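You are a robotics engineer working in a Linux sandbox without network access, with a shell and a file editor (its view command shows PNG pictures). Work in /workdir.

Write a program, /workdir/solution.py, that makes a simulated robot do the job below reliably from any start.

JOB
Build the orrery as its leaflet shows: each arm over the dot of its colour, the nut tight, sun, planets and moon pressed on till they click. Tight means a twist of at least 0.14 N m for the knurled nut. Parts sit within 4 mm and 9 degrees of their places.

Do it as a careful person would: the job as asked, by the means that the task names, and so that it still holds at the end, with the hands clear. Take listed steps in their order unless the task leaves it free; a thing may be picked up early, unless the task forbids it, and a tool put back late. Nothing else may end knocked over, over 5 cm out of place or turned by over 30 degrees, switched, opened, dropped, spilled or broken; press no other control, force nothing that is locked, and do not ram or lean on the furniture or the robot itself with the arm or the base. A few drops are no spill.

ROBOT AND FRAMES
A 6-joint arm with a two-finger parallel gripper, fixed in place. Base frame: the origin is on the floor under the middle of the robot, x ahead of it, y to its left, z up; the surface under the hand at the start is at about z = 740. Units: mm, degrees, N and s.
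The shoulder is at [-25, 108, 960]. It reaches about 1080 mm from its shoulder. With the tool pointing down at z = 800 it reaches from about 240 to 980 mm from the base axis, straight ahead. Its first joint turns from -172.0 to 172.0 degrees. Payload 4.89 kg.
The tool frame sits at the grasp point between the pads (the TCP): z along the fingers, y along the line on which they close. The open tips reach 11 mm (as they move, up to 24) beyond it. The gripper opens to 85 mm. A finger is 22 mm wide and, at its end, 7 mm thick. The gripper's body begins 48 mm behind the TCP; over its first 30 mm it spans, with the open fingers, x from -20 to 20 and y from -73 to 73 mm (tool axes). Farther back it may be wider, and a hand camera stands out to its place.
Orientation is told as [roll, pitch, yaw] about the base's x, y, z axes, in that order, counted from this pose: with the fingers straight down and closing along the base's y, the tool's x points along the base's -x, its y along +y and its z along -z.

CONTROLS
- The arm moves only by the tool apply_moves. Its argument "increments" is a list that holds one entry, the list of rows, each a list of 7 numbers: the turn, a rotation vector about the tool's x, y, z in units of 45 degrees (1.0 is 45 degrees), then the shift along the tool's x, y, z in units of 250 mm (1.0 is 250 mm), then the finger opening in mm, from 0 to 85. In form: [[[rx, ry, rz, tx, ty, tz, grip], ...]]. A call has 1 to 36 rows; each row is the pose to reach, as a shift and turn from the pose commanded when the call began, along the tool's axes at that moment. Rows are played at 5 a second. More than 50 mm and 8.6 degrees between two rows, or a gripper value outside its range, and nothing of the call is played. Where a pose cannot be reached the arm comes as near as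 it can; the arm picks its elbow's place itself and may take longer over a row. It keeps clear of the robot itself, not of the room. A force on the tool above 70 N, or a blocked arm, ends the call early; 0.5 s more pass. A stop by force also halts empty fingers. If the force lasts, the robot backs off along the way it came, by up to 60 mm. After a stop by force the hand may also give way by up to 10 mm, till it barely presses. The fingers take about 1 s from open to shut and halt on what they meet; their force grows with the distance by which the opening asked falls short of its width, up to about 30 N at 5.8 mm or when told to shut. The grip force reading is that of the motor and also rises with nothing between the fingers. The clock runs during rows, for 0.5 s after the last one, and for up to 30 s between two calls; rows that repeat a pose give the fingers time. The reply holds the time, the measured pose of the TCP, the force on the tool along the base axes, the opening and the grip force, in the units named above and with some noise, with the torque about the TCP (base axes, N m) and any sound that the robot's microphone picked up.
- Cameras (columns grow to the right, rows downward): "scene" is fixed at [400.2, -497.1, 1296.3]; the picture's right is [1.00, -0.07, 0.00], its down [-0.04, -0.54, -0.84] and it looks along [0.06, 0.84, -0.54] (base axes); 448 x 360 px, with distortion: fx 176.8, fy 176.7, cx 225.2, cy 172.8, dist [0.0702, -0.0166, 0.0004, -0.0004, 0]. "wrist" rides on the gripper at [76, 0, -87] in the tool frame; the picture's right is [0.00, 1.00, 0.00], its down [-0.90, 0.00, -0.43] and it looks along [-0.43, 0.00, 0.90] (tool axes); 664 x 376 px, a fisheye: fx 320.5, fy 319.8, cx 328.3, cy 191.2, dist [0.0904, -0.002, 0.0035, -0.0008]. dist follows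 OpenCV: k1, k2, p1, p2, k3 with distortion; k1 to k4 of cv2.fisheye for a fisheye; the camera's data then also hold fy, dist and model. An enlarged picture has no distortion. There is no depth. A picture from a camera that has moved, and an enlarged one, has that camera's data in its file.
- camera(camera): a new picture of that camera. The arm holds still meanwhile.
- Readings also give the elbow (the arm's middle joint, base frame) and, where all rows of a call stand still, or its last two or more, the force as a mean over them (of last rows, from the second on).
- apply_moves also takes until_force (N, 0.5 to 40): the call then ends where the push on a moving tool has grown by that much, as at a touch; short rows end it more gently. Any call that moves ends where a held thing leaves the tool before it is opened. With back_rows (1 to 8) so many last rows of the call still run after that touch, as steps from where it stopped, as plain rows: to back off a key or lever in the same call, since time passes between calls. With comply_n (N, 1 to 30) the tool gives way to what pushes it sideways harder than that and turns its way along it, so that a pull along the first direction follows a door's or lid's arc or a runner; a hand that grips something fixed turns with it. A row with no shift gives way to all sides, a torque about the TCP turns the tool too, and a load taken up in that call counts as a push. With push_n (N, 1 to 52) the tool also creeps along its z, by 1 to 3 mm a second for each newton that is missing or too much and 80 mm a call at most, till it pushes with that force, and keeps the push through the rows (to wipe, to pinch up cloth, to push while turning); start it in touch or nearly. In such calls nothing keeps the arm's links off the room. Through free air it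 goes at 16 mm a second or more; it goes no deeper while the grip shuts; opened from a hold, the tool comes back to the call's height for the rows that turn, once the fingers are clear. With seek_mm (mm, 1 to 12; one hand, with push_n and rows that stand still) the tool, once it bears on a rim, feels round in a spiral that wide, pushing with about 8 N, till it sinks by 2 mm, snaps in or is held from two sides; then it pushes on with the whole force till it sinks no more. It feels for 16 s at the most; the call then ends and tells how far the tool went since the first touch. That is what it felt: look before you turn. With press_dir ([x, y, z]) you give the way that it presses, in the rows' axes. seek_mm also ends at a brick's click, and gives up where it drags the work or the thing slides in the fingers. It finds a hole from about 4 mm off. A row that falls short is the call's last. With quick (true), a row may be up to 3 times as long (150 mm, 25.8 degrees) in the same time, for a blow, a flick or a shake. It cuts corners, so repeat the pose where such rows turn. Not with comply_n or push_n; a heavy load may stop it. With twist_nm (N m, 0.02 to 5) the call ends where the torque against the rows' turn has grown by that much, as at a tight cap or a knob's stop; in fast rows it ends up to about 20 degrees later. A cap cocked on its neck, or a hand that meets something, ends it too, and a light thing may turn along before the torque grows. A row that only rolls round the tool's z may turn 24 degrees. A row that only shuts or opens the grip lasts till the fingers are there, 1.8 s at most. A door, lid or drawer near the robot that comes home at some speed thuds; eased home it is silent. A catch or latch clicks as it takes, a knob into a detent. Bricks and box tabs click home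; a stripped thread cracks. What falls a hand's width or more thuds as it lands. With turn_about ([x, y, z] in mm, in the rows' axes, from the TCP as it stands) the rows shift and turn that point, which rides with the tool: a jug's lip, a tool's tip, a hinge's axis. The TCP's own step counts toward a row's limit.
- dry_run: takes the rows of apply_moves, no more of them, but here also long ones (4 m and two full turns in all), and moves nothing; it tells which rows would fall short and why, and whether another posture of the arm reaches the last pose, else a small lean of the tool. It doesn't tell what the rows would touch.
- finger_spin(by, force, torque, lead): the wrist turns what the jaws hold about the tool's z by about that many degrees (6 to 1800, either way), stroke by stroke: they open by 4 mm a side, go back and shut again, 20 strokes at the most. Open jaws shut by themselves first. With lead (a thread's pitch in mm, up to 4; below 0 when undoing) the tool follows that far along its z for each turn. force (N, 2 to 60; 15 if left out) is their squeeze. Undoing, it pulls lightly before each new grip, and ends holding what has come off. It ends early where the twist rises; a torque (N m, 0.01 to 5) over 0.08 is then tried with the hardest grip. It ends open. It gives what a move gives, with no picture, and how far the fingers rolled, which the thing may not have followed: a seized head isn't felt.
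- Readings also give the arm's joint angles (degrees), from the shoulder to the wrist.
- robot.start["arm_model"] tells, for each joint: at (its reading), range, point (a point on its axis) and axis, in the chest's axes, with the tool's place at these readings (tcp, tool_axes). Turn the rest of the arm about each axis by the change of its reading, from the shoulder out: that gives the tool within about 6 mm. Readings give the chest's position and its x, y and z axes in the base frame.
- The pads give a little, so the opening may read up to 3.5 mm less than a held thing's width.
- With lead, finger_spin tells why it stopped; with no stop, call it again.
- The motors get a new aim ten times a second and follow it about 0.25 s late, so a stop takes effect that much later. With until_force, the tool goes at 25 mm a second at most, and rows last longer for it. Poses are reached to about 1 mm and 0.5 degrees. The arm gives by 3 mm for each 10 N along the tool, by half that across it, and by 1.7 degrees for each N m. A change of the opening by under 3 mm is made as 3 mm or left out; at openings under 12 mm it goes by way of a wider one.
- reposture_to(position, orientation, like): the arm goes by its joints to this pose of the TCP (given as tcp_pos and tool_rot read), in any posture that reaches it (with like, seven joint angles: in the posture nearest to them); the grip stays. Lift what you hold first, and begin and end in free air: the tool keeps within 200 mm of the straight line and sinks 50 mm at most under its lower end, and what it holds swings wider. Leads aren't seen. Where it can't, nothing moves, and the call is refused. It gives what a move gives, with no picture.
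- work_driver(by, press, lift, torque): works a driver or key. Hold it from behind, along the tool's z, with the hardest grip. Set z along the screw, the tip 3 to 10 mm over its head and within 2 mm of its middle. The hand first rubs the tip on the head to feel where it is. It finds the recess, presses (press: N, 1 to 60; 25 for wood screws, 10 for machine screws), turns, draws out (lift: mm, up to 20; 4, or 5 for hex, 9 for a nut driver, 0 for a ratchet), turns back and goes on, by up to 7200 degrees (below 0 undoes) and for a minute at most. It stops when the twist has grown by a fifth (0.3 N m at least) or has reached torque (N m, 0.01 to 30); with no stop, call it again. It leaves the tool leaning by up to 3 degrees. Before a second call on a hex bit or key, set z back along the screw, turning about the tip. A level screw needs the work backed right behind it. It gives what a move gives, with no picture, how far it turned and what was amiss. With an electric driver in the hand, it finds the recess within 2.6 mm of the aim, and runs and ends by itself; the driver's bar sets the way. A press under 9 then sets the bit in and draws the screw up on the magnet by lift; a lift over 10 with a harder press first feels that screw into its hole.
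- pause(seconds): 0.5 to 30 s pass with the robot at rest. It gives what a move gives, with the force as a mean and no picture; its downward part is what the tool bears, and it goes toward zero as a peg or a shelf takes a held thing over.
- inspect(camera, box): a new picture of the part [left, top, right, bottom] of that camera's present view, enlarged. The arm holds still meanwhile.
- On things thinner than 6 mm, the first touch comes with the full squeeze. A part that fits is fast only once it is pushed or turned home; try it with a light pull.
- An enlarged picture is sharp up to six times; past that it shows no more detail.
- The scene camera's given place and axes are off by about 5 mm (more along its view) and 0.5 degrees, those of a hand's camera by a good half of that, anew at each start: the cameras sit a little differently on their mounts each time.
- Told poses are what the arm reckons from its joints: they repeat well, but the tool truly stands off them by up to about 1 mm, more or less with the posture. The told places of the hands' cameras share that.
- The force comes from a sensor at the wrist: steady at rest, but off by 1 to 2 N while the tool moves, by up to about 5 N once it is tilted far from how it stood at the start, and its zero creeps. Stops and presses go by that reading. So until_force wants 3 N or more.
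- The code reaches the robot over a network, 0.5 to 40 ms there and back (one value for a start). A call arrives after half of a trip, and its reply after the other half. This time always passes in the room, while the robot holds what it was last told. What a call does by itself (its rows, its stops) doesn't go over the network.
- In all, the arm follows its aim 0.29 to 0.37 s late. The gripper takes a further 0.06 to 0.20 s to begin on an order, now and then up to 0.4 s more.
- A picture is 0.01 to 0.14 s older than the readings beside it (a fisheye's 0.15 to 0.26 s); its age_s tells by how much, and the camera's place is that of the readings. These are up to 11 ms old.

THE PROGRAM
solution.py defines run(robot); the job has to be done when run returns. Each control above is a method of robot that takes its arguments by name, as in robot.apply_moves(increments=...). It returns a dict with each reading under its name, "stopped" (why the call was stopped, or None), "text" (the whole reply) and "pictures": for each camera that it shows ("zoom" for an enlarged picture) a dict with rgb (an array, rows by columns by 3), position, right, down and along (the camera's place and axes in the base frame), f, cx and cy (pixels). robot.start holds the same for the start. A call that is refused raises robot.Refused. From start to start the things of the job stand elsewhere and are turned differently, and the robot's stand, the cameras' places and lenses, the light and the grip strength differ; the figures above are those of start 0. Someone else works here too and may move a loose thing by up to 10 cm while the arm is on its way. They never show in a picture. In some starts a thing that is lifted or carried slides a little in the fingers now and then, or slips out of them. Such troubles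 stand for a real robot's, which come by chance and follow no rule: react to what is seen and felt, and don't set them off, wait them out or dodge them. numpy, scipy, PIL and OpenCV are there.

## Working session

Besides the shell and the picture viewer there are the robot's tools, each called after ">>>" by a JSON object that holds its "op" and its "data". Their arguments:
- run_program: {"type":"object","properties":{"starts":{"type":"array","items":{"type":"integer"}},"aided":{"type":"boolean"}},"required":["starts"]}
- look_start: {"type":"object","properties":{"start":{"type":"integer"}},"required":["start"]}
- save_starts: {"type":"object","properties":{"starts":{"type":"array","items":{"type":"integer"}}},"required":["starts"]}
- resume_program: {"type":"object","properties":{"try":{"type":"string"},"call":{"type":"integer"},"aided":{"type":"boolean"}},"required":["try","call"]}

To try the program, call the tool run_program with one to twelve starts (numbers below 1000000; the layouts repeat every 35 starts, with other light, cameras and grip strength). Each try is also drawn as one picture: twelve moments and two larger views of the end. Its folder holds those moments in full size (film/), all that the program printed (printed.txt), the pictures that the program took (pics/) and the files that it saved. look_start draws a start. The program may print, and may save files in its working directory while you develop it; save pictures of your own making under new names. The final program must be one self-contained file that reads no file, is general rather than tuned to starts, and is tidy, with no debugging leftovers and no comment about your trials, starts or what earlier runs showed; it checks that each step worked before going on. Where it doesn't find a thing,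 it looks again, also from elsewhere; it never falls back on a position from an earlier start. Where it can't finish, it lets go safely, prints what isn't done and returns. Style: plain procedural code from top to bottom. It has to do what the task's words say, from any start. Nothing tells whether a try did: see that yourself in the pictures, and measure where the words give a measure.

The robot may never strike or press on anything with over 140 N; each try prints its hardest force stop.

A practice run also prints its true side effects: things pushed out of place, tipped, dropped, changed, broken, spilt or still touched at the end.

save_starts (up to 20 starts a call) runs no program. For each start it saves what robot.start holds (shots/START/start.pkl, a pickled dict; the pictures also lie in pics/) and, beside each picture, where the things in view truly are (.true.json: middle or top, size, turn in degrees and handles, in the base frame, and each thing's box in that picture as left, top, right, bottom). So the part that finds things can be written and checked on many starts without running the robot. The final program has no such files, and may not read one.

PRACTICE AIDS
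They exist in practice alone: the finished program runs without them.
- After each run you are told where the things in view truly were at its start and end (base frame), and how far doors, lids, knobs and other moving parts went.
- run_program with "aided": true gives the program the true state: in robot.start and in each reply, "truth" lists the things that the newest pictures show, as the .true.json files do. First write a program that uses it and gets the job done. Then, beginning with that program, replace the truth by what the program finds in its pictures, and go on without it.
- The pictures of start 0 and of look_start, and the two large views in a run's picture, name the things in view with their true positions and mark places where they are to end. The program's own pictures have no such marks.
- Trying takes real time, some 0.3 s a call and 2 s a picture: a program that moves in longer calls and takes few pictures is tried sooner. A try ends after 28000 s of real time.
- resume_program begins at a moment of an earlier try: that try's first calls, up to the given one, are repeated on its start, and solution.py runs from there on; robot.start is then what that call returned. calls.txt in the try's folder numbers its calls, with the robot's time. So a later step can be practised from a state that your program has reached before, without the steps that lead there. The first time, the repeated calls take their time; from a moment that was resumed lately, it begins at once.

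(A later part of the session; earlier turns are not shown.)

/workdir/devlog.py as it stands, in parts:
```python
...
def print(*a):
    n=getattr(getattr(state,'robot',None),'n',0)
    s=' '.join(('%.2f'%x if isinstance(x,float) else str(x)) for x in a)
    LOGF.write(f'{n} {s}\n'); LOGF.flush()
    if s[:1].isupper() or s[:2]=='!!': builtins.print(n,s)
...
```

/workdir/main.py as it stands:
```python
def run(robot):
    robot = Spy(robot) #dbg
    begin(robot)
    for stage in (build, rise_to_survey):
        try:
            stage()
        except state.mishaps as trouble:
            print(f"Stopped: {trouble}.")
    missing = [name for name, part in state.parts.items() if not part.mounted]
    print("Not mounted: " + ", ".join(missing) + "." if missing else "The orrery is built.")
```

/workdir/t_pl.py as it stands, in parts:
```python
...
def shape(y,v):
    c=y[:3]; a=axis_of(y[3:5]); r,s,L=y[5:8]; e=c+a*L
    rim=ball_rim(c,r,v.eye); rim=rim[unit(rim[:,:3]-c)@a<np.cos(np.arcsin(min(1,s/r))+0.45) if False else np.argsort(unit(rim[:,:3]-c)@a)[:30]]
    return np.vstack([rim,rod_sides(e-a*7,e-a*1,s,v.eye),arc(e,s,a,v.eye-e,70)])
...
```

```bash
cd /workdir && cat src/k_grip.py
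```

```text
# ---------------------------------------------------------------- taking and setting down
# A grasp has the tool's pose, how far short of it the hand may stop (leeway), the width between the pads,
# the least that this may come to, the opening beforehand, and a cost.

def ring_grasp(part, at, yaw, lean):
    """An arm is taken by the hub with one finger over its bar, the gear and the nut by the rim."""
    R, slope = tool_frame(yaw, lean), np.radians(abs(lean))
    offset = 7.0 if (part.kind == "gear" and lean) or (part.kind == "arm" and abs(lean) > 30) else 0.0
    tips = 5.2 + 2.5 * np.tan(slope) + offset / 12 if part.kind == "arm" else 2.0 + (11 - offset) * np.sin(slope)
    p = at_height(at, rest_level(at[2]) + tips) + R[:, 0] * np.sign(lean) * offset - R[:, 2] * tip_reach(part.width)
    return Record(p=p, R=R, width=part.width, least=part.width, cost=abs(lean) / 40, leeway=2.5)


def ball_grasp(part, at, axes, yaw, lean, inset=11.0, deepest=8.0):
    """The pads on the ball, at most inset from their lower long edge, with the fingers just clear of the ground."""
    R, cos, sin = tool_frame(yaw, lean), np.cos(np.radians(lean)), abs(np.sin(np.radians(lean)))
    room = at[2] - rest_level(cloud(part, at, axes)[:, 2].min()) - 1.3
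    inset = min(inset, room / (cos + sin)) if lean else inset
    deep = min((room - inset * sin) / cos, 0.8 * part.radius, deepest)
    p = at + R[:, 2] * (deep - tip_reach(part.width)) + R[:, 0] * np.copysign(11 - inset, lean)
    cost = abs(lean) / 40 + max(0.0, 4 - min(deep, inset, 22 - inset))
    return Record(p=p, R=R, width=part.width, least=part.width, cost=cost, leeway=max(deep / cos - 0.5, 2.5))


def loose_grasp(part, at, axes, yaw, lean, inset):
    """A grasp round a lying sphere and whatever of its sleeve comes between the pads. It may turn as they shut."""
    grasp = ball_grasp(part, at, axes, yaw, lean, inset)
    x, y, _ = ((cloud(part, at, axes) - grasp.p) @ grasp.R).T
    low, high = min(y[np.abs(x) < 12].min(), -part.radius), max(y[np.abs(x) < 12].max(), part.radius)
    deeper = tip_reach(grasp.width) - tip_reach(min(high - low, grasp.width))
    grasp.p = grasp.p + grasp.R @ [0, (low + high) / 2, deeper]
    grasp.width, grasp.least = high - low, 2 * part.radius
    grasp.cost += min(abs(wrapped(yaw - bearing(axes[:, 2]), 180)) / 15, 3.5) + 0.5 * (inset != 11)
    return grasp


def tilt_of(axes):
    return angle_between(axes[:, 2], UP)


def is_lying(part, axes):
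    return tilt_of(axes) > (20 if part.kind == "sphere" else 7)


def tilted(part, axes, R, tilt):
    """The axes of a part in a tool with orientation R, turned the least way to this tilt. An arm's bar comes level."""
    if part.kind == "arm":
        axes = swing(axes[:, 0], at_height(axes[:, 0], 0)) @ axes
    hinge = np.cross(axes[:, 2], UP) if tilt_of(axes) < 160 else -R[:, 1]
    return turn(hinge, tilt_of(axes) - tilt) @ axes


def rest_level(z):
    """The height of what a thing rests on, given its lowest point as measured."""
    return TABLE if z < TABLE + 2.5 else z


def firm_grasps(part, at, axes):
    """The grasps that are good for mounting an upright part."""
    if part.kind == "arm":
        return [ring_grasp(part, at, bearing(axes[:, 0]) + side, lean)
                for side in (90, -90) for lean in (0, 12, -12, 24, -24)]
    if part.kind == "sphere":
        return [ball_grasp(part, at, axes, yaw, lean) for yaw in range(0, 360, 15) for lean in (0, 18, -18, -32, -42)]
    return [ring_grasp(part, at, yaw, lean) for yaw in range(0, 360, 15) for lean in (0, 18, -18, -32)]


def all_grasps(part, at, axes):
    """The grasps that are good for moving a part to another place. Those askew of an arm's bar reach farther out."""
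    grasps = []
    if part.kind != "sphere" and is_lying(part, axes):
        return grasps
    if part.kind == "arm":
        for askew in (-28, -20, -12, -5, 5, 12, 20, 28):
            for side, lean in ((90, 35), (90, -35), (-90, 35), (-90, -35)):
                grasps.append(ring_grasp(part, at, bearing(axes[:, 0]) + side + askew, lean))
                grasps[-1].cost += 4 + abs(askew) / 2
    if part.kind == "sphere" and not is_lying(part, axes):
        grasps = [ball_grasp(part, at, axes, yaw, lean, inset, deepest) for yaw in range(0, 360, 15)
                  for lean in (0, 18, -18, -32, 35) for inset, deepest in ((4, 8), (18, 8), (4, 2.5), (11, 2.5))]
        for grasp in grasps:
            grasp.cost += 1.0
    if part.kind != "sphere" or not 20 < tilt_of(axes) < 160:
        return grasps + firm_grasps(part, at, axes)
    ways = ((0, 11), (0, 5), (0, 17), (15, 11), (-15, 11), (30, 11), (-30, 11), (45, 11), (-42, 11))
    return [loose_grasp(part, at, axes, bearing(axes[:, 2]) + off, lean, inset)
            for off in range(0, 360, 15) for lean, inset in ways]


def leaning_grasps(part, at, axes):
    """Grasps of a lying sphere from which the hand can turn it upright, or on its side if it is upside down."""
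    grasps, tilt = [], 75.0 if tilt_of(axes) > 120 else 0.0
    for yaw in range(0, 360, 30) if tilt_of(axes) > 168 else [bearing(axes[:, 2])]:
        for final in (38, 30, 45):
            lean = tilt_of(axes) - tilt - final
            grasps.append(ball_grasp(part, at, axes, yaw, lean))
            grasps[-1].cost += abs(final - 38) / 20 - abs(lean) / 40
            grasps[-1].tilt = tilt
    return grasps


def handles(part, at, axes):
    """Where a ring can be pinched: the line or spot between the pads, the width there and the way of closing."""
    drums = [(0, 0, 6 if part.kind == "gear" else 12, part.width)]
    if part.kind == "arm":
        drums += [(x, part.collar - 3, part.collar, 2 * COLLAR_RADIUS) for x in part.posts]
        drums += [(x, z, z + 6, 2 * POST_RADIUS)
                  for x in part.posts for z in np.linspace(13, part.collar - 16, 3) if z > 12]
        for x in np.linspace(28, part.reach - 25, 3):
            core = at + np.linspace([x - 5, 0, 2], [x + 5, 0, 2], 7) @ axes.T
            for i, width in ((1, 8.0), (2, BAR_HEIGHT)):
                yield from ((core, width, sign * axes[:, i]) for sign in (1, -1))
    for x, low, high, width in drums:
        core = at + np.linspace([x, 0, low], [x, 0, high], 7) @ axes.T
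        yield from ((core, width, closing) for closing in heading(np.arange(0, 360, 15)) @ axes.T)
        if high - low > 10:
            yield from ((core[[3]], high - low, closing) for closing in (axes[:, 2], -axes[:, 2]))


def pinches(points, core, width, R, up):
    """Places for the tool, with a cost, where its pads close on core and its fingers clear the rest of points.

    The fingers also clear the table, both now and once the part is turned so that up points upwards.
    """
    boxes, reach = np.array(hand_boxes(width + 1.5) + hand_boxes(width + 12)), tip_reach(width)
    corners = np.array([[x, y * (width / 2 + 9), 0] for x in (11, -11) for y in (1, -1)]) @ R.T
    for aside in (0, 3, -3, 6, -6, 8.5, -8.5, 11, -11):
        end = core.mean(0) + R[:, 0] * aside
        room = min((((end + corners) @ normal).min() - floor - 1.1) / -(R[:, 2] @ normal)
                   for normal, floor in ((UP, TABLE), (up, (points @ up).min())))
        for deep in (deep for deep in (min(room, 8), 5.5, 3.3, 1) if 0.9 < deep <= room):
            p = end + R[:, 2] * (deep - reach)
            x, _, z = ((core - p) @ R).T
            cover = np.mean((np.abs(x) < 9.2) & (z < reach - 1.8))
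            if cover > 0.4:
                local = (points - p) @ R
                local[:, 1] = np.abs(local[:, 1])
                inside = (local[:, None] > boxes[:, 0] - [1, 0, 0]) & (local[:, None] < boxes[:, 1] + 1)
                if not inside.all(-1).any():
                    yield 2 * (1 - cover) + abs(aside) / 12 + (8 - deep) / 5, p
                    break


def righting_grasps(part, at, axes):
    """Grasps of a fallen ring, each with the least tilt at which the hand can leave it on the table.

    From a small tilt it falls flat by itself; else it is laid on its side for the next grasp.
    """
    points, grasps = cloud(part, at, axes), []
    tilts = (0, 12, 24, 95) if part.kind == "arm" else (0, 15, 30, 45, 90)
    for core, width, closing in handles(part, at, axes):
        near = points[length(points - core.mean(0)) < 75]
        for lean in (0, 15, -15, 30, -30, 45, -45) if abs(closing[2]) < 0.45 else ():
            ahead = turn(closing, lean) @ unit(closing * closing[2] - UP)
            R = np.c_[np.cross(closing, ahead), closing, ahead]
            for tilt in tilts:
                up = UP @ tilted(part, axes, R, tilt) @ axes.T
                places = list(pinches(np.vstack([near, points[(points @ up).argmin()]]), core, width, R, up)
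                              if -ahead @ up > 0.67 and abs(closing @ up) < 0.4 else ())
                if places:
                    cost, p = min(places, key=lambda place: place[0])
                    cost += tilt / 10 + abs(lean) / 40 + 3 * abs(closing[2]) + 1.0 * (width < 13)
                    grasps.append(Record(p=p, R=R, width=width, least=width, tilt=tilt, cost=cost, leeway=2.5))
                    break
    return grasps


def best_grasp(part, grasps, maps, more_cost=None):
    """The grasp that is freest of other things, or None if none is within reach."""
    rated = []
    for grasp in grasps:
        if within_reach(grasp.p, grasp.R):
            grasp.cost += 5 * sum(length(p - grasp.p) < 15 and angle_between(R[:, 0], grasp.R[:, 0]) < 25
                                  for p, R in part.failed)
            costs = {}
            for spare, fee in ((11, 0.0), (6, 1.2)):
                hand = hand_shape(round(grasp.width), round(grasp.width + spare))
                costs[spare] = crowding(maps, grasp.p, grasp.R, hand) + fee
            spare = min(costs, key=costs.get)
            grasp.opening, grasp.cost = max(grasp.width + spare, 15), grasp.cost + costs[spare]
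            rated.append(grasp)
    best = None
    for grasp in sorted(rated, key=lambda one: one.cost):
        if best is None or grasp.cost < best.cost:
            grasp.cost += more_cost(grasp) if more_cost else 0.0
            best = grasp if best is None or grasp.cost < best.cost else best
    return best if best and best.cost < np.inf else None


def take(part, grasp):
    print('take', part.name, 'cost %.1f lean %.0f' % (grasp.cost, angle_between(grasp.R[:, 2], -UP)), grasp.opening, grasp.p) #dbg
    part.failed.append((grasp.p, grasp.R))
    state.grip = grasp.opening
    approach(grasp.p, grasp.R, grasp.leeway)
    set_grip(0)
    print('width', state.width, grasp.width) #dbg
    if not max(grasp.least - 4.5, 1.0) < state.width < grasp.width + 3.0:
        set_grip(grasp.opening)
        raise Trouble(f"the fingers did not close on the {part.name}")
    part.failed.pop()
    state.held, state.hold = part, (state.R.T @ (part.at - state.p), state.R.T @ part.axes)
    move(state.p + UP * 20, step=7)


def let_go():
    part = state.held
    part.at, part.axes = held_pose()
    state.held = None
    set_grip(state.width + 12)


def plan_setting_down(part, tilt, next_cost):
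    """A free spot and a turn in which to set the held part down, so that it is easy to take next."""
    maps, axes, best = obstacles(part), tilted(part, held_pose()[1], state.R, tilt), Record(cost=np.inf)
    body = np.vstack([hand_shape(round(state.width), round(state.width + 12)), cloud(part, *state.hold)[::3]])
    roll = posture(*state.aim).joints[5]
    for i, spot in enumerate(free_spots(part, 42 if part.kind == "sphere" else 55)):
        for yaw in range(0, 360, 20):
            turned = turn(UP, yaw) @ axes
            at = on_table(part, spot, turned)
            p, R = pose_for(state.hold, at, turned)
            if within_reach(p, R):
                cost = 0.06 * i + abs(posture(p, R).joints[5] - roll) / 500 + crowding(maps, p + UP * 2, R, body)
                if cost < best.cost:
                    cost += next_cost(at, turned) if next_cost else 0.0
                    best = Record(cost=cost, at=at, axes=turned) if cost < best.cost else best
        if best.cost < 0.06 * i + 0.8:
            break
    if best.cost == np.inf:
        raise Trouble(f"there is no room to set the {part.name} down")
    print('set down', part.name, 'cost %.1f' % best.cost, best.at) #dbg
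    return best


def set_down(tilt, next_cost=None):
    """Sets the held part on a free spot of the table, with this tilt, and lets go of it."""
    part = state.held
    plan = plan_setting_down(part, tilt, next_cost)
    state.table[cells(plan.at)] = False
    approach(*pose_for(state.hold, plan.at + UP * 22, plan.axes))
    if part.kind == "sphere" and not tilt:
        see_held()
    axes = held_pose()[1]
    p, R = pose_for(state.hold, plan.at, swing(axes[:, 2], plan.axes[:, 2]) @ axes)
    if not reachable(p, R) or crowding(obstacles(part), p + UP * 2, R, hand_shape(round(state.width)), 0) > 3:
        p, R = pose_for(state.hold, on_table(part, plan.at, axes), axes)
    move(p + UP * 14, R)
    if move(p - UP * 8, R, step=2, until_force=3):
        raise Trouble("the table was not felt under the part")
    print('touch', state.p - p) #dbg
    if state.p[2] > p[2] + (10 if tilt else 6):
        raise Trouble("something stands where the part was to be set down")
    let_go()
```

```bash
cd /workdir && cat src/h_map.py src/i_move.py
```

```text
# ---------------------------------------------------------------- what stands in the way
# Maps hold, for each cell of the table, the height of what stands there, or 0.

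CELL, MAP_CELLS = 2.0, 720
LEVELS = np.array([0, 4, 9, 14, 20, 26, 33, 41, 50, 60, 72, 86, 100, 115, 130, 150, 180, 220, 260, 300.0])
BASE_SHAPE = np.vstack([drum(BASE_RADIUS, TABLE, DIAL), drum(20, DIAL, SEAT), drum(3, SEAT, THREAD_TOP)])


def cells(points):
    index = np.clip(((points[..., :2] - state.corner) / CELL + 0.5).astype(int), 0, MAP_CELLS - 1)
    return index[..., 1], index[..., 0]


def cells_behind(view, labels):
    """For each level and cell, the label of the pixel that lies in line with it."""
    pixels = grid_pixels(view, level_grid(view.eye[:2] - 900, 900, CELL, TABLE))
    flat = cv2.remap(labels.astype(np.uint8), pixels, None, cv2.INTER_NEAREST)
    layers = []
    for scale in (view.eye[2] - TABLE) / (view.eye[2] - TABLE - LEVELS):
        offset = ((state.corner - view.eye[:2]) * scale + 900) / CELL
        layers.append(cv2.warpAffine(flat, np.c_[np.eye(2) * scale, offset], (MAP_CELLS, MAP_CELLS),
                                     flags=cv2.INTER_NEAREST | cv2.WARP_INVERSE_MAP))
    return np.array(layers)


def map_clutter(views):
    """Maps the bare table, and how high things may stand: up to where the views see past them to table or board."""
    state.corner = state.base[:2] - MAP_CELLS * CELL / 2
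    empty, seen = np.zeros((2, len(LEVELS), MAP_CELLS, MAP_CELLS), np.uint8)
    for view in map(copy, views):
        tint, clear = tints(view), cv2.dilate(finger_mask(view), disc(6)) == 0
        table = (length(tint[..., :2]) < 0.085) & (tint[..., 2] > -0.75) & (tint[..., 2] < 0.42)
        board = (length((tint[..., :2] - [-0.06, -0.18]) / [0.2, 0.135]) < 1) & (tint[..., 2] > -0.8)
        table = cv2.morphologyEx(table.astype(np.uint8), cv2.MORPH_OPEN, disc(view.focal[0] / 90))
        board = cv2.morphologyEx(board.astype(np.uint8), cv2.MORPH_OPEN, disc(view.focal[0] / 45))
        behind = cells_behind(view, clear * (1 + np.where(table, 2, board)))
        empty += behind >= np.where(LEVELS < 14, 3, 2)[:, None, None]
        seen += behind > 0
    solid = [empty[i] < (0.2 if level < 14 else 0.4) * seen[i] for i, level in enumerate(LEVELS[:-1])]
    heights = LEVELS[np.logical_and.accumulate(solid).sum(0)].astype(np.float32)
    heights = np.minimum(heights, 150 + CELL * cv2.distanceTransform((heights > 50).astype(np.uint8), cv2.DIST_L2, 3))
    heights = np.maximum(heights, cv2.morphologyEx(heights * (heights > 50), cv2.MORPH_CLOSE, disc(5)))
    state.clutter = (TABLE + heights) * (heights > 0)
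    state.table = empty[0] > 0.4 * seen[0]
    forget_clutter(BASE_SHAPE + at_height(state.base, 0))


def forget_clutter(points):
    """Takes a thing whose place is known off the map of the clutter."""
    under = np.zeros(state.clutter.shape, np.uint8)
    under[cells(points)] = 1
    under = cv2.dilate(under, disc(2)) > 0
    state.clutter[under], state.table[under] = 0, True


def height_map(without=None, built=()):
    """The clutter, the base and the parts, but for one; those in built are taken as mounted."""
    heights = state.clutter.copy()
    clouds = [BASE_SHAPE + at_height(state.base, 0)]
    for part in state.parts.values():
        if part is not without and (part.mounted or part.name in built):
            clouds.append(cloud(part, *mounted_pose(part)))
        elif part is not without and part is not state.held and part.at is not None:
            clouds.append(cloud(part, part.at, part.axes))
    points = np.vstack(clouds)
    np.maximum.at(heights, cells(points), points[:, 2])
    return heights


def widened(heights, margin):
    grown = cv2.dilate(heights, disc(margin / CELL))
    return grown + 0.7 * margin * (grown > 0)


def link_heights(heights):
    """A map of how low the middle line of the arm's links may pass."""
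    coarse = np.maximum(cv2.dilate(heights, np.ones((4, 4)))[2::4, 2::4], TABLE)
    profile = ((24, 62), (40, 50), (48, 40), (56, 25), (64, 5))
    low = np.max([cv2.dilate(coarse, disc(out / CELL / 4)) + up for out, up in profile], 0)
    return low.repeat(4, 0).repeat(4, 1)


def obstacles(without=None, built=()):
    """Height maps for the links and, with ever wider margins, for the hand."""
    heights = height_map(without, built)
    return Record(links=link_heights(heights), touch=np.maximum(widened(heights, 1.5), TABLE + 0.9),
                  near=[widened(heights, margin) for margin in (4.0, 8.0, 16.0)])


def box_points(low, high, step):
    counts = (np.subtract(high, low) / step).astype(int) + 2
    points = np.stack(np.meshgrid(*map(np.linspace, low, high, counts)), -1).reshape(-1, 3)
    return points[np.any((points == low) | (points == high), 1)]


@lru_cache
def hand_shape(*widths):
    """Points on the hand in its own axes, with the fingers at each of these openings."""
    half = [box_points(low, high, 4.0 if i < 2 else 7.0)
            for width in widths for i, (low, high) in enumerate(hand_boxes(width))]
    half += [box_points([-22, 0, -88], [22, 56 + max(widths) / 4, -48], 7.0),
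             box_points([40, 0, -124], [103, 17, -80], 7.0), box_points([-61, 0, -124], [-38, 18, -80], 7.0)]
    half = np.vstack(half)
    return np.vstack([half, half * [1, -1, 1], drum(43, -200, -86)[::5]])


def link_depth(links, p, R):
    """How far the wrist and forearm dip into a map of link heights."""
    chain = posture(p, R).chain
    points = np.linspace(chain[:-1], chain[1:], 20)
    return (links[cells(points)] - points[..., 2]).max()


def crowding(maps, p, R, body, care=1.0):
    """How near the arm and the points of body (in the tool's axes) come to things; 10 or more is a touch."""
    points = p + body @ R.T
    where, cost = cells(points), (max(link_depth(maps.links, p, R), 0.0) / 3) ** 2
    for weight, heights in zip((10.0, 3.0 * care, care, 0.4 * care), [maps.touch] + maps.near):
        depth = np.clip(heights[where] - points[:, 2], 0, 40)
        cost += weight * (min(depth.max() * 3, 1) + depth.sum() / 2000)
    return cost


def free_spots(part, room):
    """Places of bare table with room for a part, within reach and clear of the finished orrery, the nearest first."""
    orrery = np.vstack([cloud(other, *mounted_pose(other)) for other in state.parts.values()])
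    taken = np.zeros(state.clutter.shape, np.uint8)
    taken[cells(orrery)] = 1
    bare = state.table & (height_map(part) == 0) & (cv2.dilate(taken, disc(45 / CELL)) == 0)
    free = CELL * cv2.distanceTransform(bare.astype(np.uint8), cv2.DIST_L2, 5)[::6, ::6]
    grid = level_grid(state.corner, MAP_CELLS, CELL, TABLE)[::6, ::6]
    reach, aside = length((grid - state.arm.origin)[..., :2]), length(grid[..., :2] - state.base[:2])
    points = grid[(free > room) & (reach > 400) & (reach < 860) & (aside > 170) & (aside < 450)]
    spots = []
    while len(points) and len(spots) < 30:
        spots.append(points[(length(points[:, :2] - part.at[:2]) + length(points[:, :2] - state.base[:2])).argmin()])
        points = points[length(points - spots[-1]) > 40]
    return spots


# ---------------------------------------------------------------- moving about
# A hold is the pose of a held part in the tool's axes.

def held_pose():
    return state.p + state.R @ state.hold[0], state.R @ state.hold[1]


def pose_for(hold, at, axes):
    """The tool's pose that gives a part, held so, this pose."""
    R = axes @ hold[1].T
    return at - R @ hold[0], R


def within_reach(p, R):
    """Whether the tool can come down to a pose from above."""
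    return reachable(p, R, 10) and reachable(at_height(p, max(p[2] + 50, TABLE + 170)), R, 6)


def cruising_heights():
    """A map of how low the hand may pass. It leaves room for things that have been moved since they were seen."""
    spread = 270 if any(part.mounted for part in state.parts.values() if part.kind == "arm") else 130
    floor = np.full(state.clutter.shape, TABLE + 105, np.float32)
    row, column = cells(state.base)
    cv2.circle(floor, (int(column), int(row)), int(spread / CELL), float(THREAD_TOP + 12), -1)
    return np.maximum(widened(height_map(), 22), floor)


def way_over(heights, body, p0, R0, p1, R1):
    """Poses that take body over a map from one pose to another, or to straight above it."""
    poses, links = straight_way(p0, R0, at_height(p1, p0[2]), R1, 32), link_heights(height_map()) + 15
    z = np.array([p[2] + (heights[cells(points)] - points[:, 2]).max()
                  for p, R in poses for points in [p + body @ R.T]])
    for _ in range(2):
        z += [np.clip(link_depth(links, at_height(p, height), R), 0, 40) for (p, R), height in zip(poses, z)]
    z[0], z[-1] = max(z[0], p0[2]), max(z[-1], p1[2])
    z = np.minimum(np.maximum.accumulate(z), np.maximum.accumulate(z[::-1])[::-1])
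    rows = np.arange(len(z))
    z = (z - 30 * np.abs(rows - rows[:, None])).max(1)
    way = straight_way(p0, R0, at_height(p0, z[0]), R0, 25)[1:] if z[0] > p0[2] + 0.5 else []
    way += [(at_height(p, height), R) for (p, R), height in zip(poses[1:], z[1:])]
    return way


def back_out():
    """Takes the hand out of a tight place, back along the later half of the flight that ended there."""
    back, state.flight = state.flight[len(state.flight) // 2:][::-1], []
    if back and length((back[0][0] - state.p)[:2]) < 40:
        for pose in back:
            move(*pose, until_force=5)
            if state.reply["stopped"]:
                break


def fly(p, R):
    """Takes the hand over all that is in the way to a pose, or to straight above it."""
    heights, body = cruising_heights(), hand_shape(round(state.width), round(state.width if state.held else state.grip))
    if state.held:
        body = np.vstack([body, cloud(state.held, *state.hold)])
    way = way_over(heights, body, *state.aim, p, R)
    if not all(reachable(*pose, 1) for pose in way):
        pan = pan_of((p + state.p) / 2)
        halfway = at_height(state.arm.origin + heading(pan) * 620, TABLE + 220)
        way = way_over(heights, body, *state.aim, halfway, tool_frame(pan))
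        way += way_over(heights, body, *way[-1], p, R)
        if not all(reachable(*pose, 1) for pose in way):
            if not all(reachable(*pose, 1) for pose in way[:8]):
                back_out()
            raise Trouble("the arm cannot get there")
    if not follow(way):
        back_out()
        raise Trouble("the arm was stopped on its way")
    state.flight = way


def approach(p, R, leeway=2.5):
    """Flies to above a pose and comes down to it, stopping at a touch."""
    fly(p, R)
    if length(state.p - p) > 1.6:
        move(p, R, step=10, until_force=5)
    print('short', state.p - p) if length(state.p - p) > 1.6 else 0 #dbg
    if length(state.p - p) > leeway:
        raise Trouble("the hand met something on its way down")


def go_to_see(point, distance, yaw, lean, raised):
    """Takes the camera to the view of a point that is nearest to the one asked and within reach."""
    for aside in (0, 25, -25, 50, -50, 90, -90):
        for slant in (lean, 0, -12, -24, 12, 24):
            pose = viewing_pose(point, distance, yaw + aside, slant, raised)
            if reachable(*pose, 15):
                return approach(*pose)
    raise Trouble("the camera cannot get there")
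```

```bash
cd /workdir && ls src; cat src/a_head.py; cat src/main.py; cat t_under.py
```

```text
a_head.py
b_geom.py
c_arm.py
d_cam.py
e_fit.py
f_base.py
g_parts.py
g_qfallen.py
h_map.py
i_move.py
j_find.py
k_grip.py
l_mount.py
y_begin.py
"""Builds the orrery: gear, six arms, nut, then sun, planets and moon.

Lengths are in mm and angles in degrees, in the robot's base frame. A pose of the tool is a
position p and a matrix R whose columns are the tool's axes.
"""
from copy import copy
from functools import lru_cache
from types import SimpleNamespace as Record

import cv2
import numpy as np
from scipy.optimize import least_squares, linear_sum_assignment
from scipy.spatial import ConvexHull, KDTree
from scipy.spatial.transform import Rotation

UP = np.array([0.0, 0.0, 1.0])
TOOL_DOWN = np.diag([-1.0, 1.0, -1.0])

TABLE = 740.0
DIAL, SEAT, HEX_TOP, PIN_TOP, THREAD_TOP = TABLE + np.array([23.0, 40.0, 125.0, 142.0, 145.0])
BASE_RADIUS, DOT_CIRCLE, DOT_RADIUS = 78.0, 47.0, 8.5
HUB_RADIUS, HOLE_FLATS, BAR_HEIGHT, FOOT_RADIUS = 13.0, 12.4, 4.0, 10.5
POST_RADIUS, COLLAR_RADIUS, SLEEVE, PIN_LENGTH = 2.5, 6.0, 9.6, 8.5

# The arms in the leaflet's order: how far out their posts stand, and how high they are.
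ARMS = {"purple": (142.0, 92.0), "orange": (122.0, 80.0), "red": (102.0, 68.0),
        "blue": (84.5, 56.0), "green": (68.0, 43.0), "black": (52.0, 31.0)}
MOON_POST = 116.0
# The spheres: colour and radius of the ball.
SPHERES = {"black planet": ("black", 7.0), "green planet": ("green", 10.0), "moon": ("white", 6.0),
           "blue planet": ("blue", 10.5), "red planet": ("red", 8.0), "orange planet": ("orange", 15.0),
           "purple planet": ("purple", 11.0), "sun": ("yellow", 18.0)}

state = Record()


class Trouble(Exception):
    """A step that did not work; the text says why."""


"""which fallen spheres near the orrery can be taken: python t_under.py RUN name"""
import dev; from dev import *
run,name=sys.argv[1],sys.argv[2]; restore(run,True); state.flight,state.barred=[],[]
names=list(state.parts); part=state.parts[name]
for k,p in state.parts.items():
    if names.index(k)<names.index(name): p.mounted=True; p.at,p.axes=mounted_pose(p)
rng=np.random.default_rng(1); maps=obstacles(part),obstacles(part,before(part)); t0=time.time()
tilt=np.degrees(np.arccos(-(part.radius-part.sleeve)/part.stem*1.0*-1))
for r in (45,62,78+part.radius+1,100,115,135):
    row=[]
    for a in range(0,360,20):
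        axes=turn(UP,rng.uniform(0,360))@turn([0,1,0],tilt)
        at=on_table(part,at_height(state.base,0)+heading(state.base[2]+a)*r,axes)+UP*(23 if r<78 else 0)
        if r>78 and length((cloud(part,at,axes)-at_height(state.base,0))[:,:2]).min()<78: axes=turn(UP,state.base[2]+a+180+rng.uniform(-80,80))@turn([0,1,0],tilt)
        part.at,part.axes,part.failed=at,axes,[]
        row.append(min(cost_of(next_grasp(part,at,axes,maps)),cost_of(best_grasp(part,all_grasps(part,at,axes),maps[0]))))
    print(int(r),np.array(row).round().astype(int),round(time.time()-t0),flush=True)cat: src/main.py: No such file or directory
```

```bash
cd /workdir && python - <<'E'
import cv2,numpy as np
T=[]
for s in (70,75,77,79,83,85,87,73):
    im=cv2.imread(f'runs/039_start{s}/film.png'); print(im.shape)
    h,w=im.shape[:2]
    T.append(im)
cv2.imwrite('/tmp/f.png',cv2.resize(T[0],None,fx=.5,fy=.5))
E
```

```text
(1000, 1280, 3)
(1000, 1280, 3)
(1000, 1280, 3)
(1000, 1280, 3)
(1000, 1280, 3)
(1000, 1280, 3)
(1000, 1280, 3)
(1000, 1280, 3)
```

```bash
cd /workdir && cat main.py; cat src/j_find.py; cat src/y_begin.py
```

```text
def run(robot):
    robot = Spy(robot) #dbg
    begin(robot)
    for stage in (build, rise_to_survey):
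        try:
            stage()
        except state.mishaps as trouble:
            print(f"Stopped: {trouble}.")
    missing = [name for name, part in state.parts.items() if not part.mounted]
    print("Not mounted: " + ", ".join(missing) + "." if missing else "The orrery is built.")
# ---------------------------------------------------------------- finding things

SURVEY_HEIGHT = TABLE + 380.0


def survey_pose(pan, outer=False):
    radius, yaw, lean = (800, 150, 22) if outer else (420, 0, 5)
    R = tool_frame(pan + yaw, lean)
    return at_height(state.arm.origin + heading(pan) * radius, SURVEY_HEIGHT + 90) - R @ state.lens.eye, R


def rise_to_survey():
    """Takes the hand up, drawing it in first where it is far out."""
    if not reachable(at_height(state.p, SURVEY_HEIGHT), state.R):
        pan = pan_of(state.p)
        fly(at_height(state.arm.origin + heading(pan) * 600, TABLE + 220), tool_frame(pan))
    move(at_height(state.p, max(state.p[2], SURVEY_HEIGHT)))


def calibrate(place):
    """Looks at the dial from several sides for its place and the camera's mount. Tells whether the views agree."""
    point, views, places = at_height(place, DIAL), [], []
    stations = ((0, -5, 400, 0), (-110, 0, 290, 0), (0, -5, 290, 0), (110, 0, 290, 0), (60, 0, 300, 20))
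    for yaw, lean, distance, raised in stations:
        pose = viewing_pose(point, distance, pan_of(point) + yaw, lean, raised)
        if reachable(*pose) and move(*pose):
            views.append(close_view(point, 80))
            place, quality = fit_dial(views[-1], np.r_[place[:3], 0.0], 12)
            places.append(place)
            if quality < 0.5:
                return False
    place, mount, error = fit_mount(views, places)
    print('calibrate', place, mount, error) #dbg
    if error < 0.35:
        state.base, state.mount, state.dots = place, mount, read_dots(views, place)
    return error < 0.35


def find_base():
    rise_to_survey()
    first = pan_of(state.p)
    for offset in (0, 0, 30, 60, 20, -20, -50, -80, -40, 0):
        move(*survey_pose(np.clip(first + offset, -120, 120)))
        view = wide_view()
        place = spot_dial(view, on_level(view, view.centre, DIAL), 480)
        if place is not None:
            pixels = project(view, np.vstack([circle(at_height(place, TABLE), r)[:, :3] for r in (110, 140, 170, 200)]))
            state.wood = np.median(sample(log_colours(view), pixels)[shown(view, pixels)], 0)
            if calibrate(place):
                return
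            rise_to_survey()
    raise Trouble("the orrery's base is not to be seen")


def base_in_place():
    """Tells whether the camera sees the dial about where it was, and if so takes the base's place from that."""
    view = close_view(at_height(state.base, DIAL), 72)
    place, quality = fit_dial(view, state.base, 3)
    note('dial', [view], lambda v: dial_outline(place), quality, place - state.base) #dbg
    if quality > 0.48:
        state.base = place
    return quality > 0.48


def find_base_again():
    """Looks round about for a base that may have been moved."""
    middle = at_height(state.base, DIAL)
    for yaw, distance in ((0, 400), (70, 400), (-70, 450)):
        go_to_see(middle, distance, pan_of(middle) + yaw, 10, 8)
        place = spot_dial(close_view(middle, 190), middle, 140)
        if place is not None:
            point = at_height(place, DIAL)
            go_to_see(point, 320, pan_of(point), 0, 15)
            view = close_view(point, 75)
            place, quality = fit_dial(view, place, 4)
            note('dial moved', [view], lambda v: dial_outline(place), quality, place - state.base) #dbg
            if quality > 0.45:
                state.base = place + [0, 0, turn_of_dial(view, place)]
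                forget_clutter(BASE_SHAPE + at_height(place, 0))
                return
    raise Trouble("the base is not where it was")


def turn_of_dial(view, place):
    """The multiple of 60 degrees to add to a dial's yaw for its dots to have their colours."""
    costs = dot_costs([view], place)
    return 60.0 * np.argmin([sum(costs[(k + round(state.dots[colour] / 60)) % 6][i] for i, colour in enumerate(ARMS))
                             for k in range(6)])


def likely_places(part):
    """Where the survey may show a part, the likeliest first. Places amid tall things count less."""
    low = state.table | ((state.clutter > 0) & (state.clutter < TABLE + 20))
    low = cv2.dilate(low.astype(np.uint8), disc((part.width / 2 + 9) / CELL))
    found = sightings(state.survey, part, state.base, 580)
    for sighting in found:
        sighting.score *= 1.0 if low[cells(sighting.at)] else 0.3
    return sorted((one for one in found if one.score > 0.15), key=lambda sighting: -sighting.score)


def survey():
    """Pictures the whole table from above, maps it and notes roughly where the loose parts are."""
    rise_to_survey()
    pan, wide, state.survey = pan_of(at_height(state.base, DIAL)) + wrapped(6.0 * state.surveys, 17), [], []
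    state.surveys += 1
    for outer, offsets in ((False, (44, 22, 0, -22, -44)), (True, (-30, -15, 0, 15, 30))):
        for offset in offsets:
            move(*survey_pose(pan + offset, outer))
            wide.append(wide_view())
            reply = state.robot.inspect(camera="wrist", box=[158, 0, 498, 340])
            state.survey.append(as_view(reply["pictures"]["zoom"]))
    map_clutter(wide + state.survey)
    loose = [part for part in state.parts.values() if not part.mounted]
    for part in loose:
        part.at = None
    for part in loose:
        for sighting in likely_places(part)[:1]:
            if sighting.score > 0.35:
                part.at, part.axes = sighting.at, turn(UP, sighting.yaw)
        print('survey', part.name, part.at) #dbg
    for part in state.parts.values():
        if part.mounted or (part.at is not None and part.kind != "sphere"):
            forget_clutter(cloud(part, part.at, part.axes))
    move(*survey_pose(pan))


def look_at(point, radius, without=None, count=2):
    """Enlarged pictures of a place from sides that nothing hides it from; with more than two, well over the fingers."""
    maps, options, views = obstacles(without), [], []
    for yaw in pan_of(point) + np.arange(-135, 136, 22.5):
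        for lean in (0, 10, -12, -24):
            for farther in (0, 70):
                p, R = viewing_pose(point, 250 + 0.7 * radius + farther, yaw, lean, 9 * (count > 2))
                if within_reach(p, R):
                    sight = unit(camera_at(p, R).eye - point)
                    ray = point + sight * np.arange(16, 200, 4.0)[:, None]
                    hidden = (maps.near[0][cells(ray)] > ray[:, 2]).sum()
                    cost = 3 * crowding(maps, p, R, hand_shape(round(state.grip)))
                    cost += min(hidden, 6) + 0.03 * abs(lean) + farther / 100
                    cost += 30 * sum(length(p - place) < 60 for place in state.barred)
                    options.append(Record(pose=(p, R), sight=sight, cost=cost, roll=posture(p, R).joints[5]))
    while options and len(views) < count:
        roll = posture(*state.aim).joints[5]
        best = min(options, key=lambda option: option.cost + abs(option.roll - roll) / 300)
        state.barred.append(best.pose[0])
        approach(*best.pose)
        state.barred.pop()
        views.append(close_view(point, radius))
        for option in options:
            option.cost += 0.3 * max(0.0, 34 - angle_between(option.sight, best.sight))
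    return views


def close_fits(views, part, middle, radius):
    """Poses of a part that close views bear out."""
    for sighting in sightings(views, part, middle, radius)[:2]:
        if part.kind == "sphere":
            fit = fit_sphere(views, part, sighting.at)
        else:
            fit = fit_ring(views, part, sighting.at, sighting.yaw)
        note(part.name, views, lambda v: part_outline(part, fit[0], fit[1], v.eye), fit[2], fit[0], angle_between(fit[1][:, 2], UP)) #dbg
        if fit[2] > 0.58 and has_room(part, *fit[:2]):
            yield fit[:2]
    for at, axes, quality in fit_fallen(views, part, middle, radius)[:1]:
        note('fallen ' + part.name, views, lambda v: ring_outline(part, at, axes, v.eye), quality, at, tilt_of(axes)) #dbg
        if quality > 0.5:
            yield (at, axes) if is_lying(part, axes) else fit_ring(views, part, at, bearing(axes[:, 0]))[:2]


def look_for(part, at, axes):
    """Looks closely for a part near this pose, and notes its pose if it is there."""
    out = part.reach / 2 if part.kind == "arm" else 0.0
    middle, radius = at + axes[:, 0] * out, 50 + 0.8 * out
    views = look_at(at_height(middle, max(middle[2], TABLE) + 6), radius, part, 3 if part.fell and out else 2)
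    for part.at, part.axes in close_fits(views, part, middle, radius) if views else []:
        forget_clutter(cloud(part, part.at, part.axes))
        return True
    note(part.name + ' not there', views, None, at) #dbg
    return False


def follow_up(part, found, views, middle, radius):
    """Looks closely at sightings of a part, then where the views may show it fallen. Tells whether it is found."""
    return (any(look_for(part, one.at, turn(UP, one.yaw)) for one in found)
            or any(look_for(part, at, np.eye(3)) for at in brass_spots(views, part, middle, radius + 70))
            or any(look_for(part, at, axes) for at, axes, _ in fit_fallen(views, part, middle, radius)[:3]))


def locate(part):
    """Finds a loose part: where it was last seen, round about there, or anywhere on the table."""
    if part.at is not None:
        last = part.at
        if look_for(part, last, part.axes):
            return
        part.at, last = None, at_height(last, TABLE + 10)
        radius = 170 + 0.5 * getattr(part, "reach", 0)
        views = look_at(last, radius, count=4)
        if views and follow_up(part, sightings(views, part, last, radius)[:2], views, last, radius):
            return
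    if part.kind == "sphere" and not part.fell and follow_up(part, likely_places(part)[:5], [], state.base, 580):
        return
    survey()
    part.at, part.fell = None, True
    if not follow_up(part, likely_places(part)[:6], state.survey, state.base, 580):
        raise Trouble(f"the {part.name} is not to be seen")


def see_held():
    """Measures from a picture how the held part sits in the fingers. Gives the picture."""
    part = state.held
    at, axes = held_pose()
    view = close_view(at + axes[:, 2] * (part.height if part.kind != "sphere" else -3), 33)

    def in_sight(*pose):
        outline = part_outline(part, *pose, view.eye)
        return usable(view, outline, project(view, outline[:, :3])).sum() + 1

    def score(pose):
        return edge_score(view, part_outline(part, *pose, view.eye), 5.0) * min(in_sight(*pose) / expected, 1)

    def merit(place, frame, quality):
        return (quality * min(in_sight(place, frame) / expected, 1) - 0.03 * max(length(place - at) - 2, 0)
                - 0.007 * max(angle_between(frame[:, 2], axes[:, 2]) - 3, 0))

    aside, expected = unit(np.cross(at - view.eye, state.R[:, 1])), in_sight(at, axes)
    slid = [(at + aside * shift, axes) for shift in np.arange(-10, 10.1, 1.0)]
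    turned = [(place, turn(hinge, angle) @ axes) for place, _ in slid
              for hinge in state.R.T[:2] for angle in (-30, -20, -10, 10, 20, 30)]
    fits = [fit_part([view], part, *start, [2, 0.5, 2, 3, 5, 4], frame=state.R)
            for start in ((at, axes), max(slid, key=score), max(turned, key=score))]
    fits.append(fit_part([view], part, at, axes, [1, 0.3, 0.2, 0.4, 0.4, 0.8], frame=state.R))
    print('held fits', np.array([merit(*fit) for fit in fits]) * 100) #dbg
    at, axes, quality = fits[np.argmax(np.add([merit(*fit) for fit in fits], [0.04, 0.01, 0, 0]))]
    note('held', [view], lambda v: part_outline(part, at, axes, v.eye), quality, state.R.T @ (at - held_pose()[0]), Rotation.from_matrix(state.R.T @ axes @ state.hold[1].T).as_rotvec(degrees=True)) #dbg
    if quality < (0.33 if part.kind == "sphere" else 0.45):
        raise Trouble(f"the {part.name} does not sit in the fingers as it should")
    state.hold = state.R.T @ (at - state.p), state.R.T @ axes
    return view


# ---------------------------------------------------------------- the job

def begin(robot):
    state.robot, state.mount, state.held, state.heard = robot, np.zeros(6), None, ""
    state.flight, state.barred = [], []
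    take_readings(robot.start)
    state.grip = min(85.0, state.width)
    state.arm, state.lens = read_arm_model(robot.start), read_camera(robot.start)
    state.parts, state.surveys, state.random = make_parts(), 0, np.random.default_rng(0)
    # A fit raises ValueError when its pictures hold nothing to fit to.
    state.mishaps = (Trouble, robot.Refused, ValueError)


def free_hand():
    """After a mishap: sets down what is held, and opens the fingers."""
    for _ in range(4):
        try:
            if state.held:
                set_down(tilt_of(state.held.axes) if is_lying(state.held, state.held.axes) else 0.0)
        except state.mishaps as trouble:
            print(f"Setting down: {trouble}.")
    if state.held:
        let_go()
    if state.grip < 20:
        move(state.p + UP * 15)
        set_grip(25)


def attempt(step, part, tries):
    """Does a step with a part, again if it goes wrong. Tells whether it is done."""
    for _ in range(tries):
        try:
            step(part)
            return True
        except state.mishaps as trouble:
            print(f"{part.name.capitalize()}: {trouble}.")
            free_hand()
    return False


def build():
    find_base()
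    survey()
    checkpoint() #dbg
    spheres = [part for part in state.parts.values() if part.kind == "sphere"]
    rings = [part for part in state.parts.values() if part.kind != "sphere"]
    awkward = [part for part in reversed(spheres) if not attempt(lambda one: make_ready(one, 10), part, 1)]
    for part in awkward:
        attempt(make_ready, part, 3)
    cleared_for = np.full(3, np.inf)
    while not rings[-1].mounted:
        part, *later = (ring for ring in rings if not ring.mounted)
        if length(state.base - cleared_for) > 10:
            cleared_for = state.base
            for other in later + spheres:
                attempt(make_room, other, 3)
        part.tries += 1
        if not attempt(mount_nut if part.kind == "nut" else mount_ring, part, 1) and part.tries > 6:
            return
    checkpoint() #dbg
    for part in spheres:
        attempt(mount_sphere, part, 5)
```

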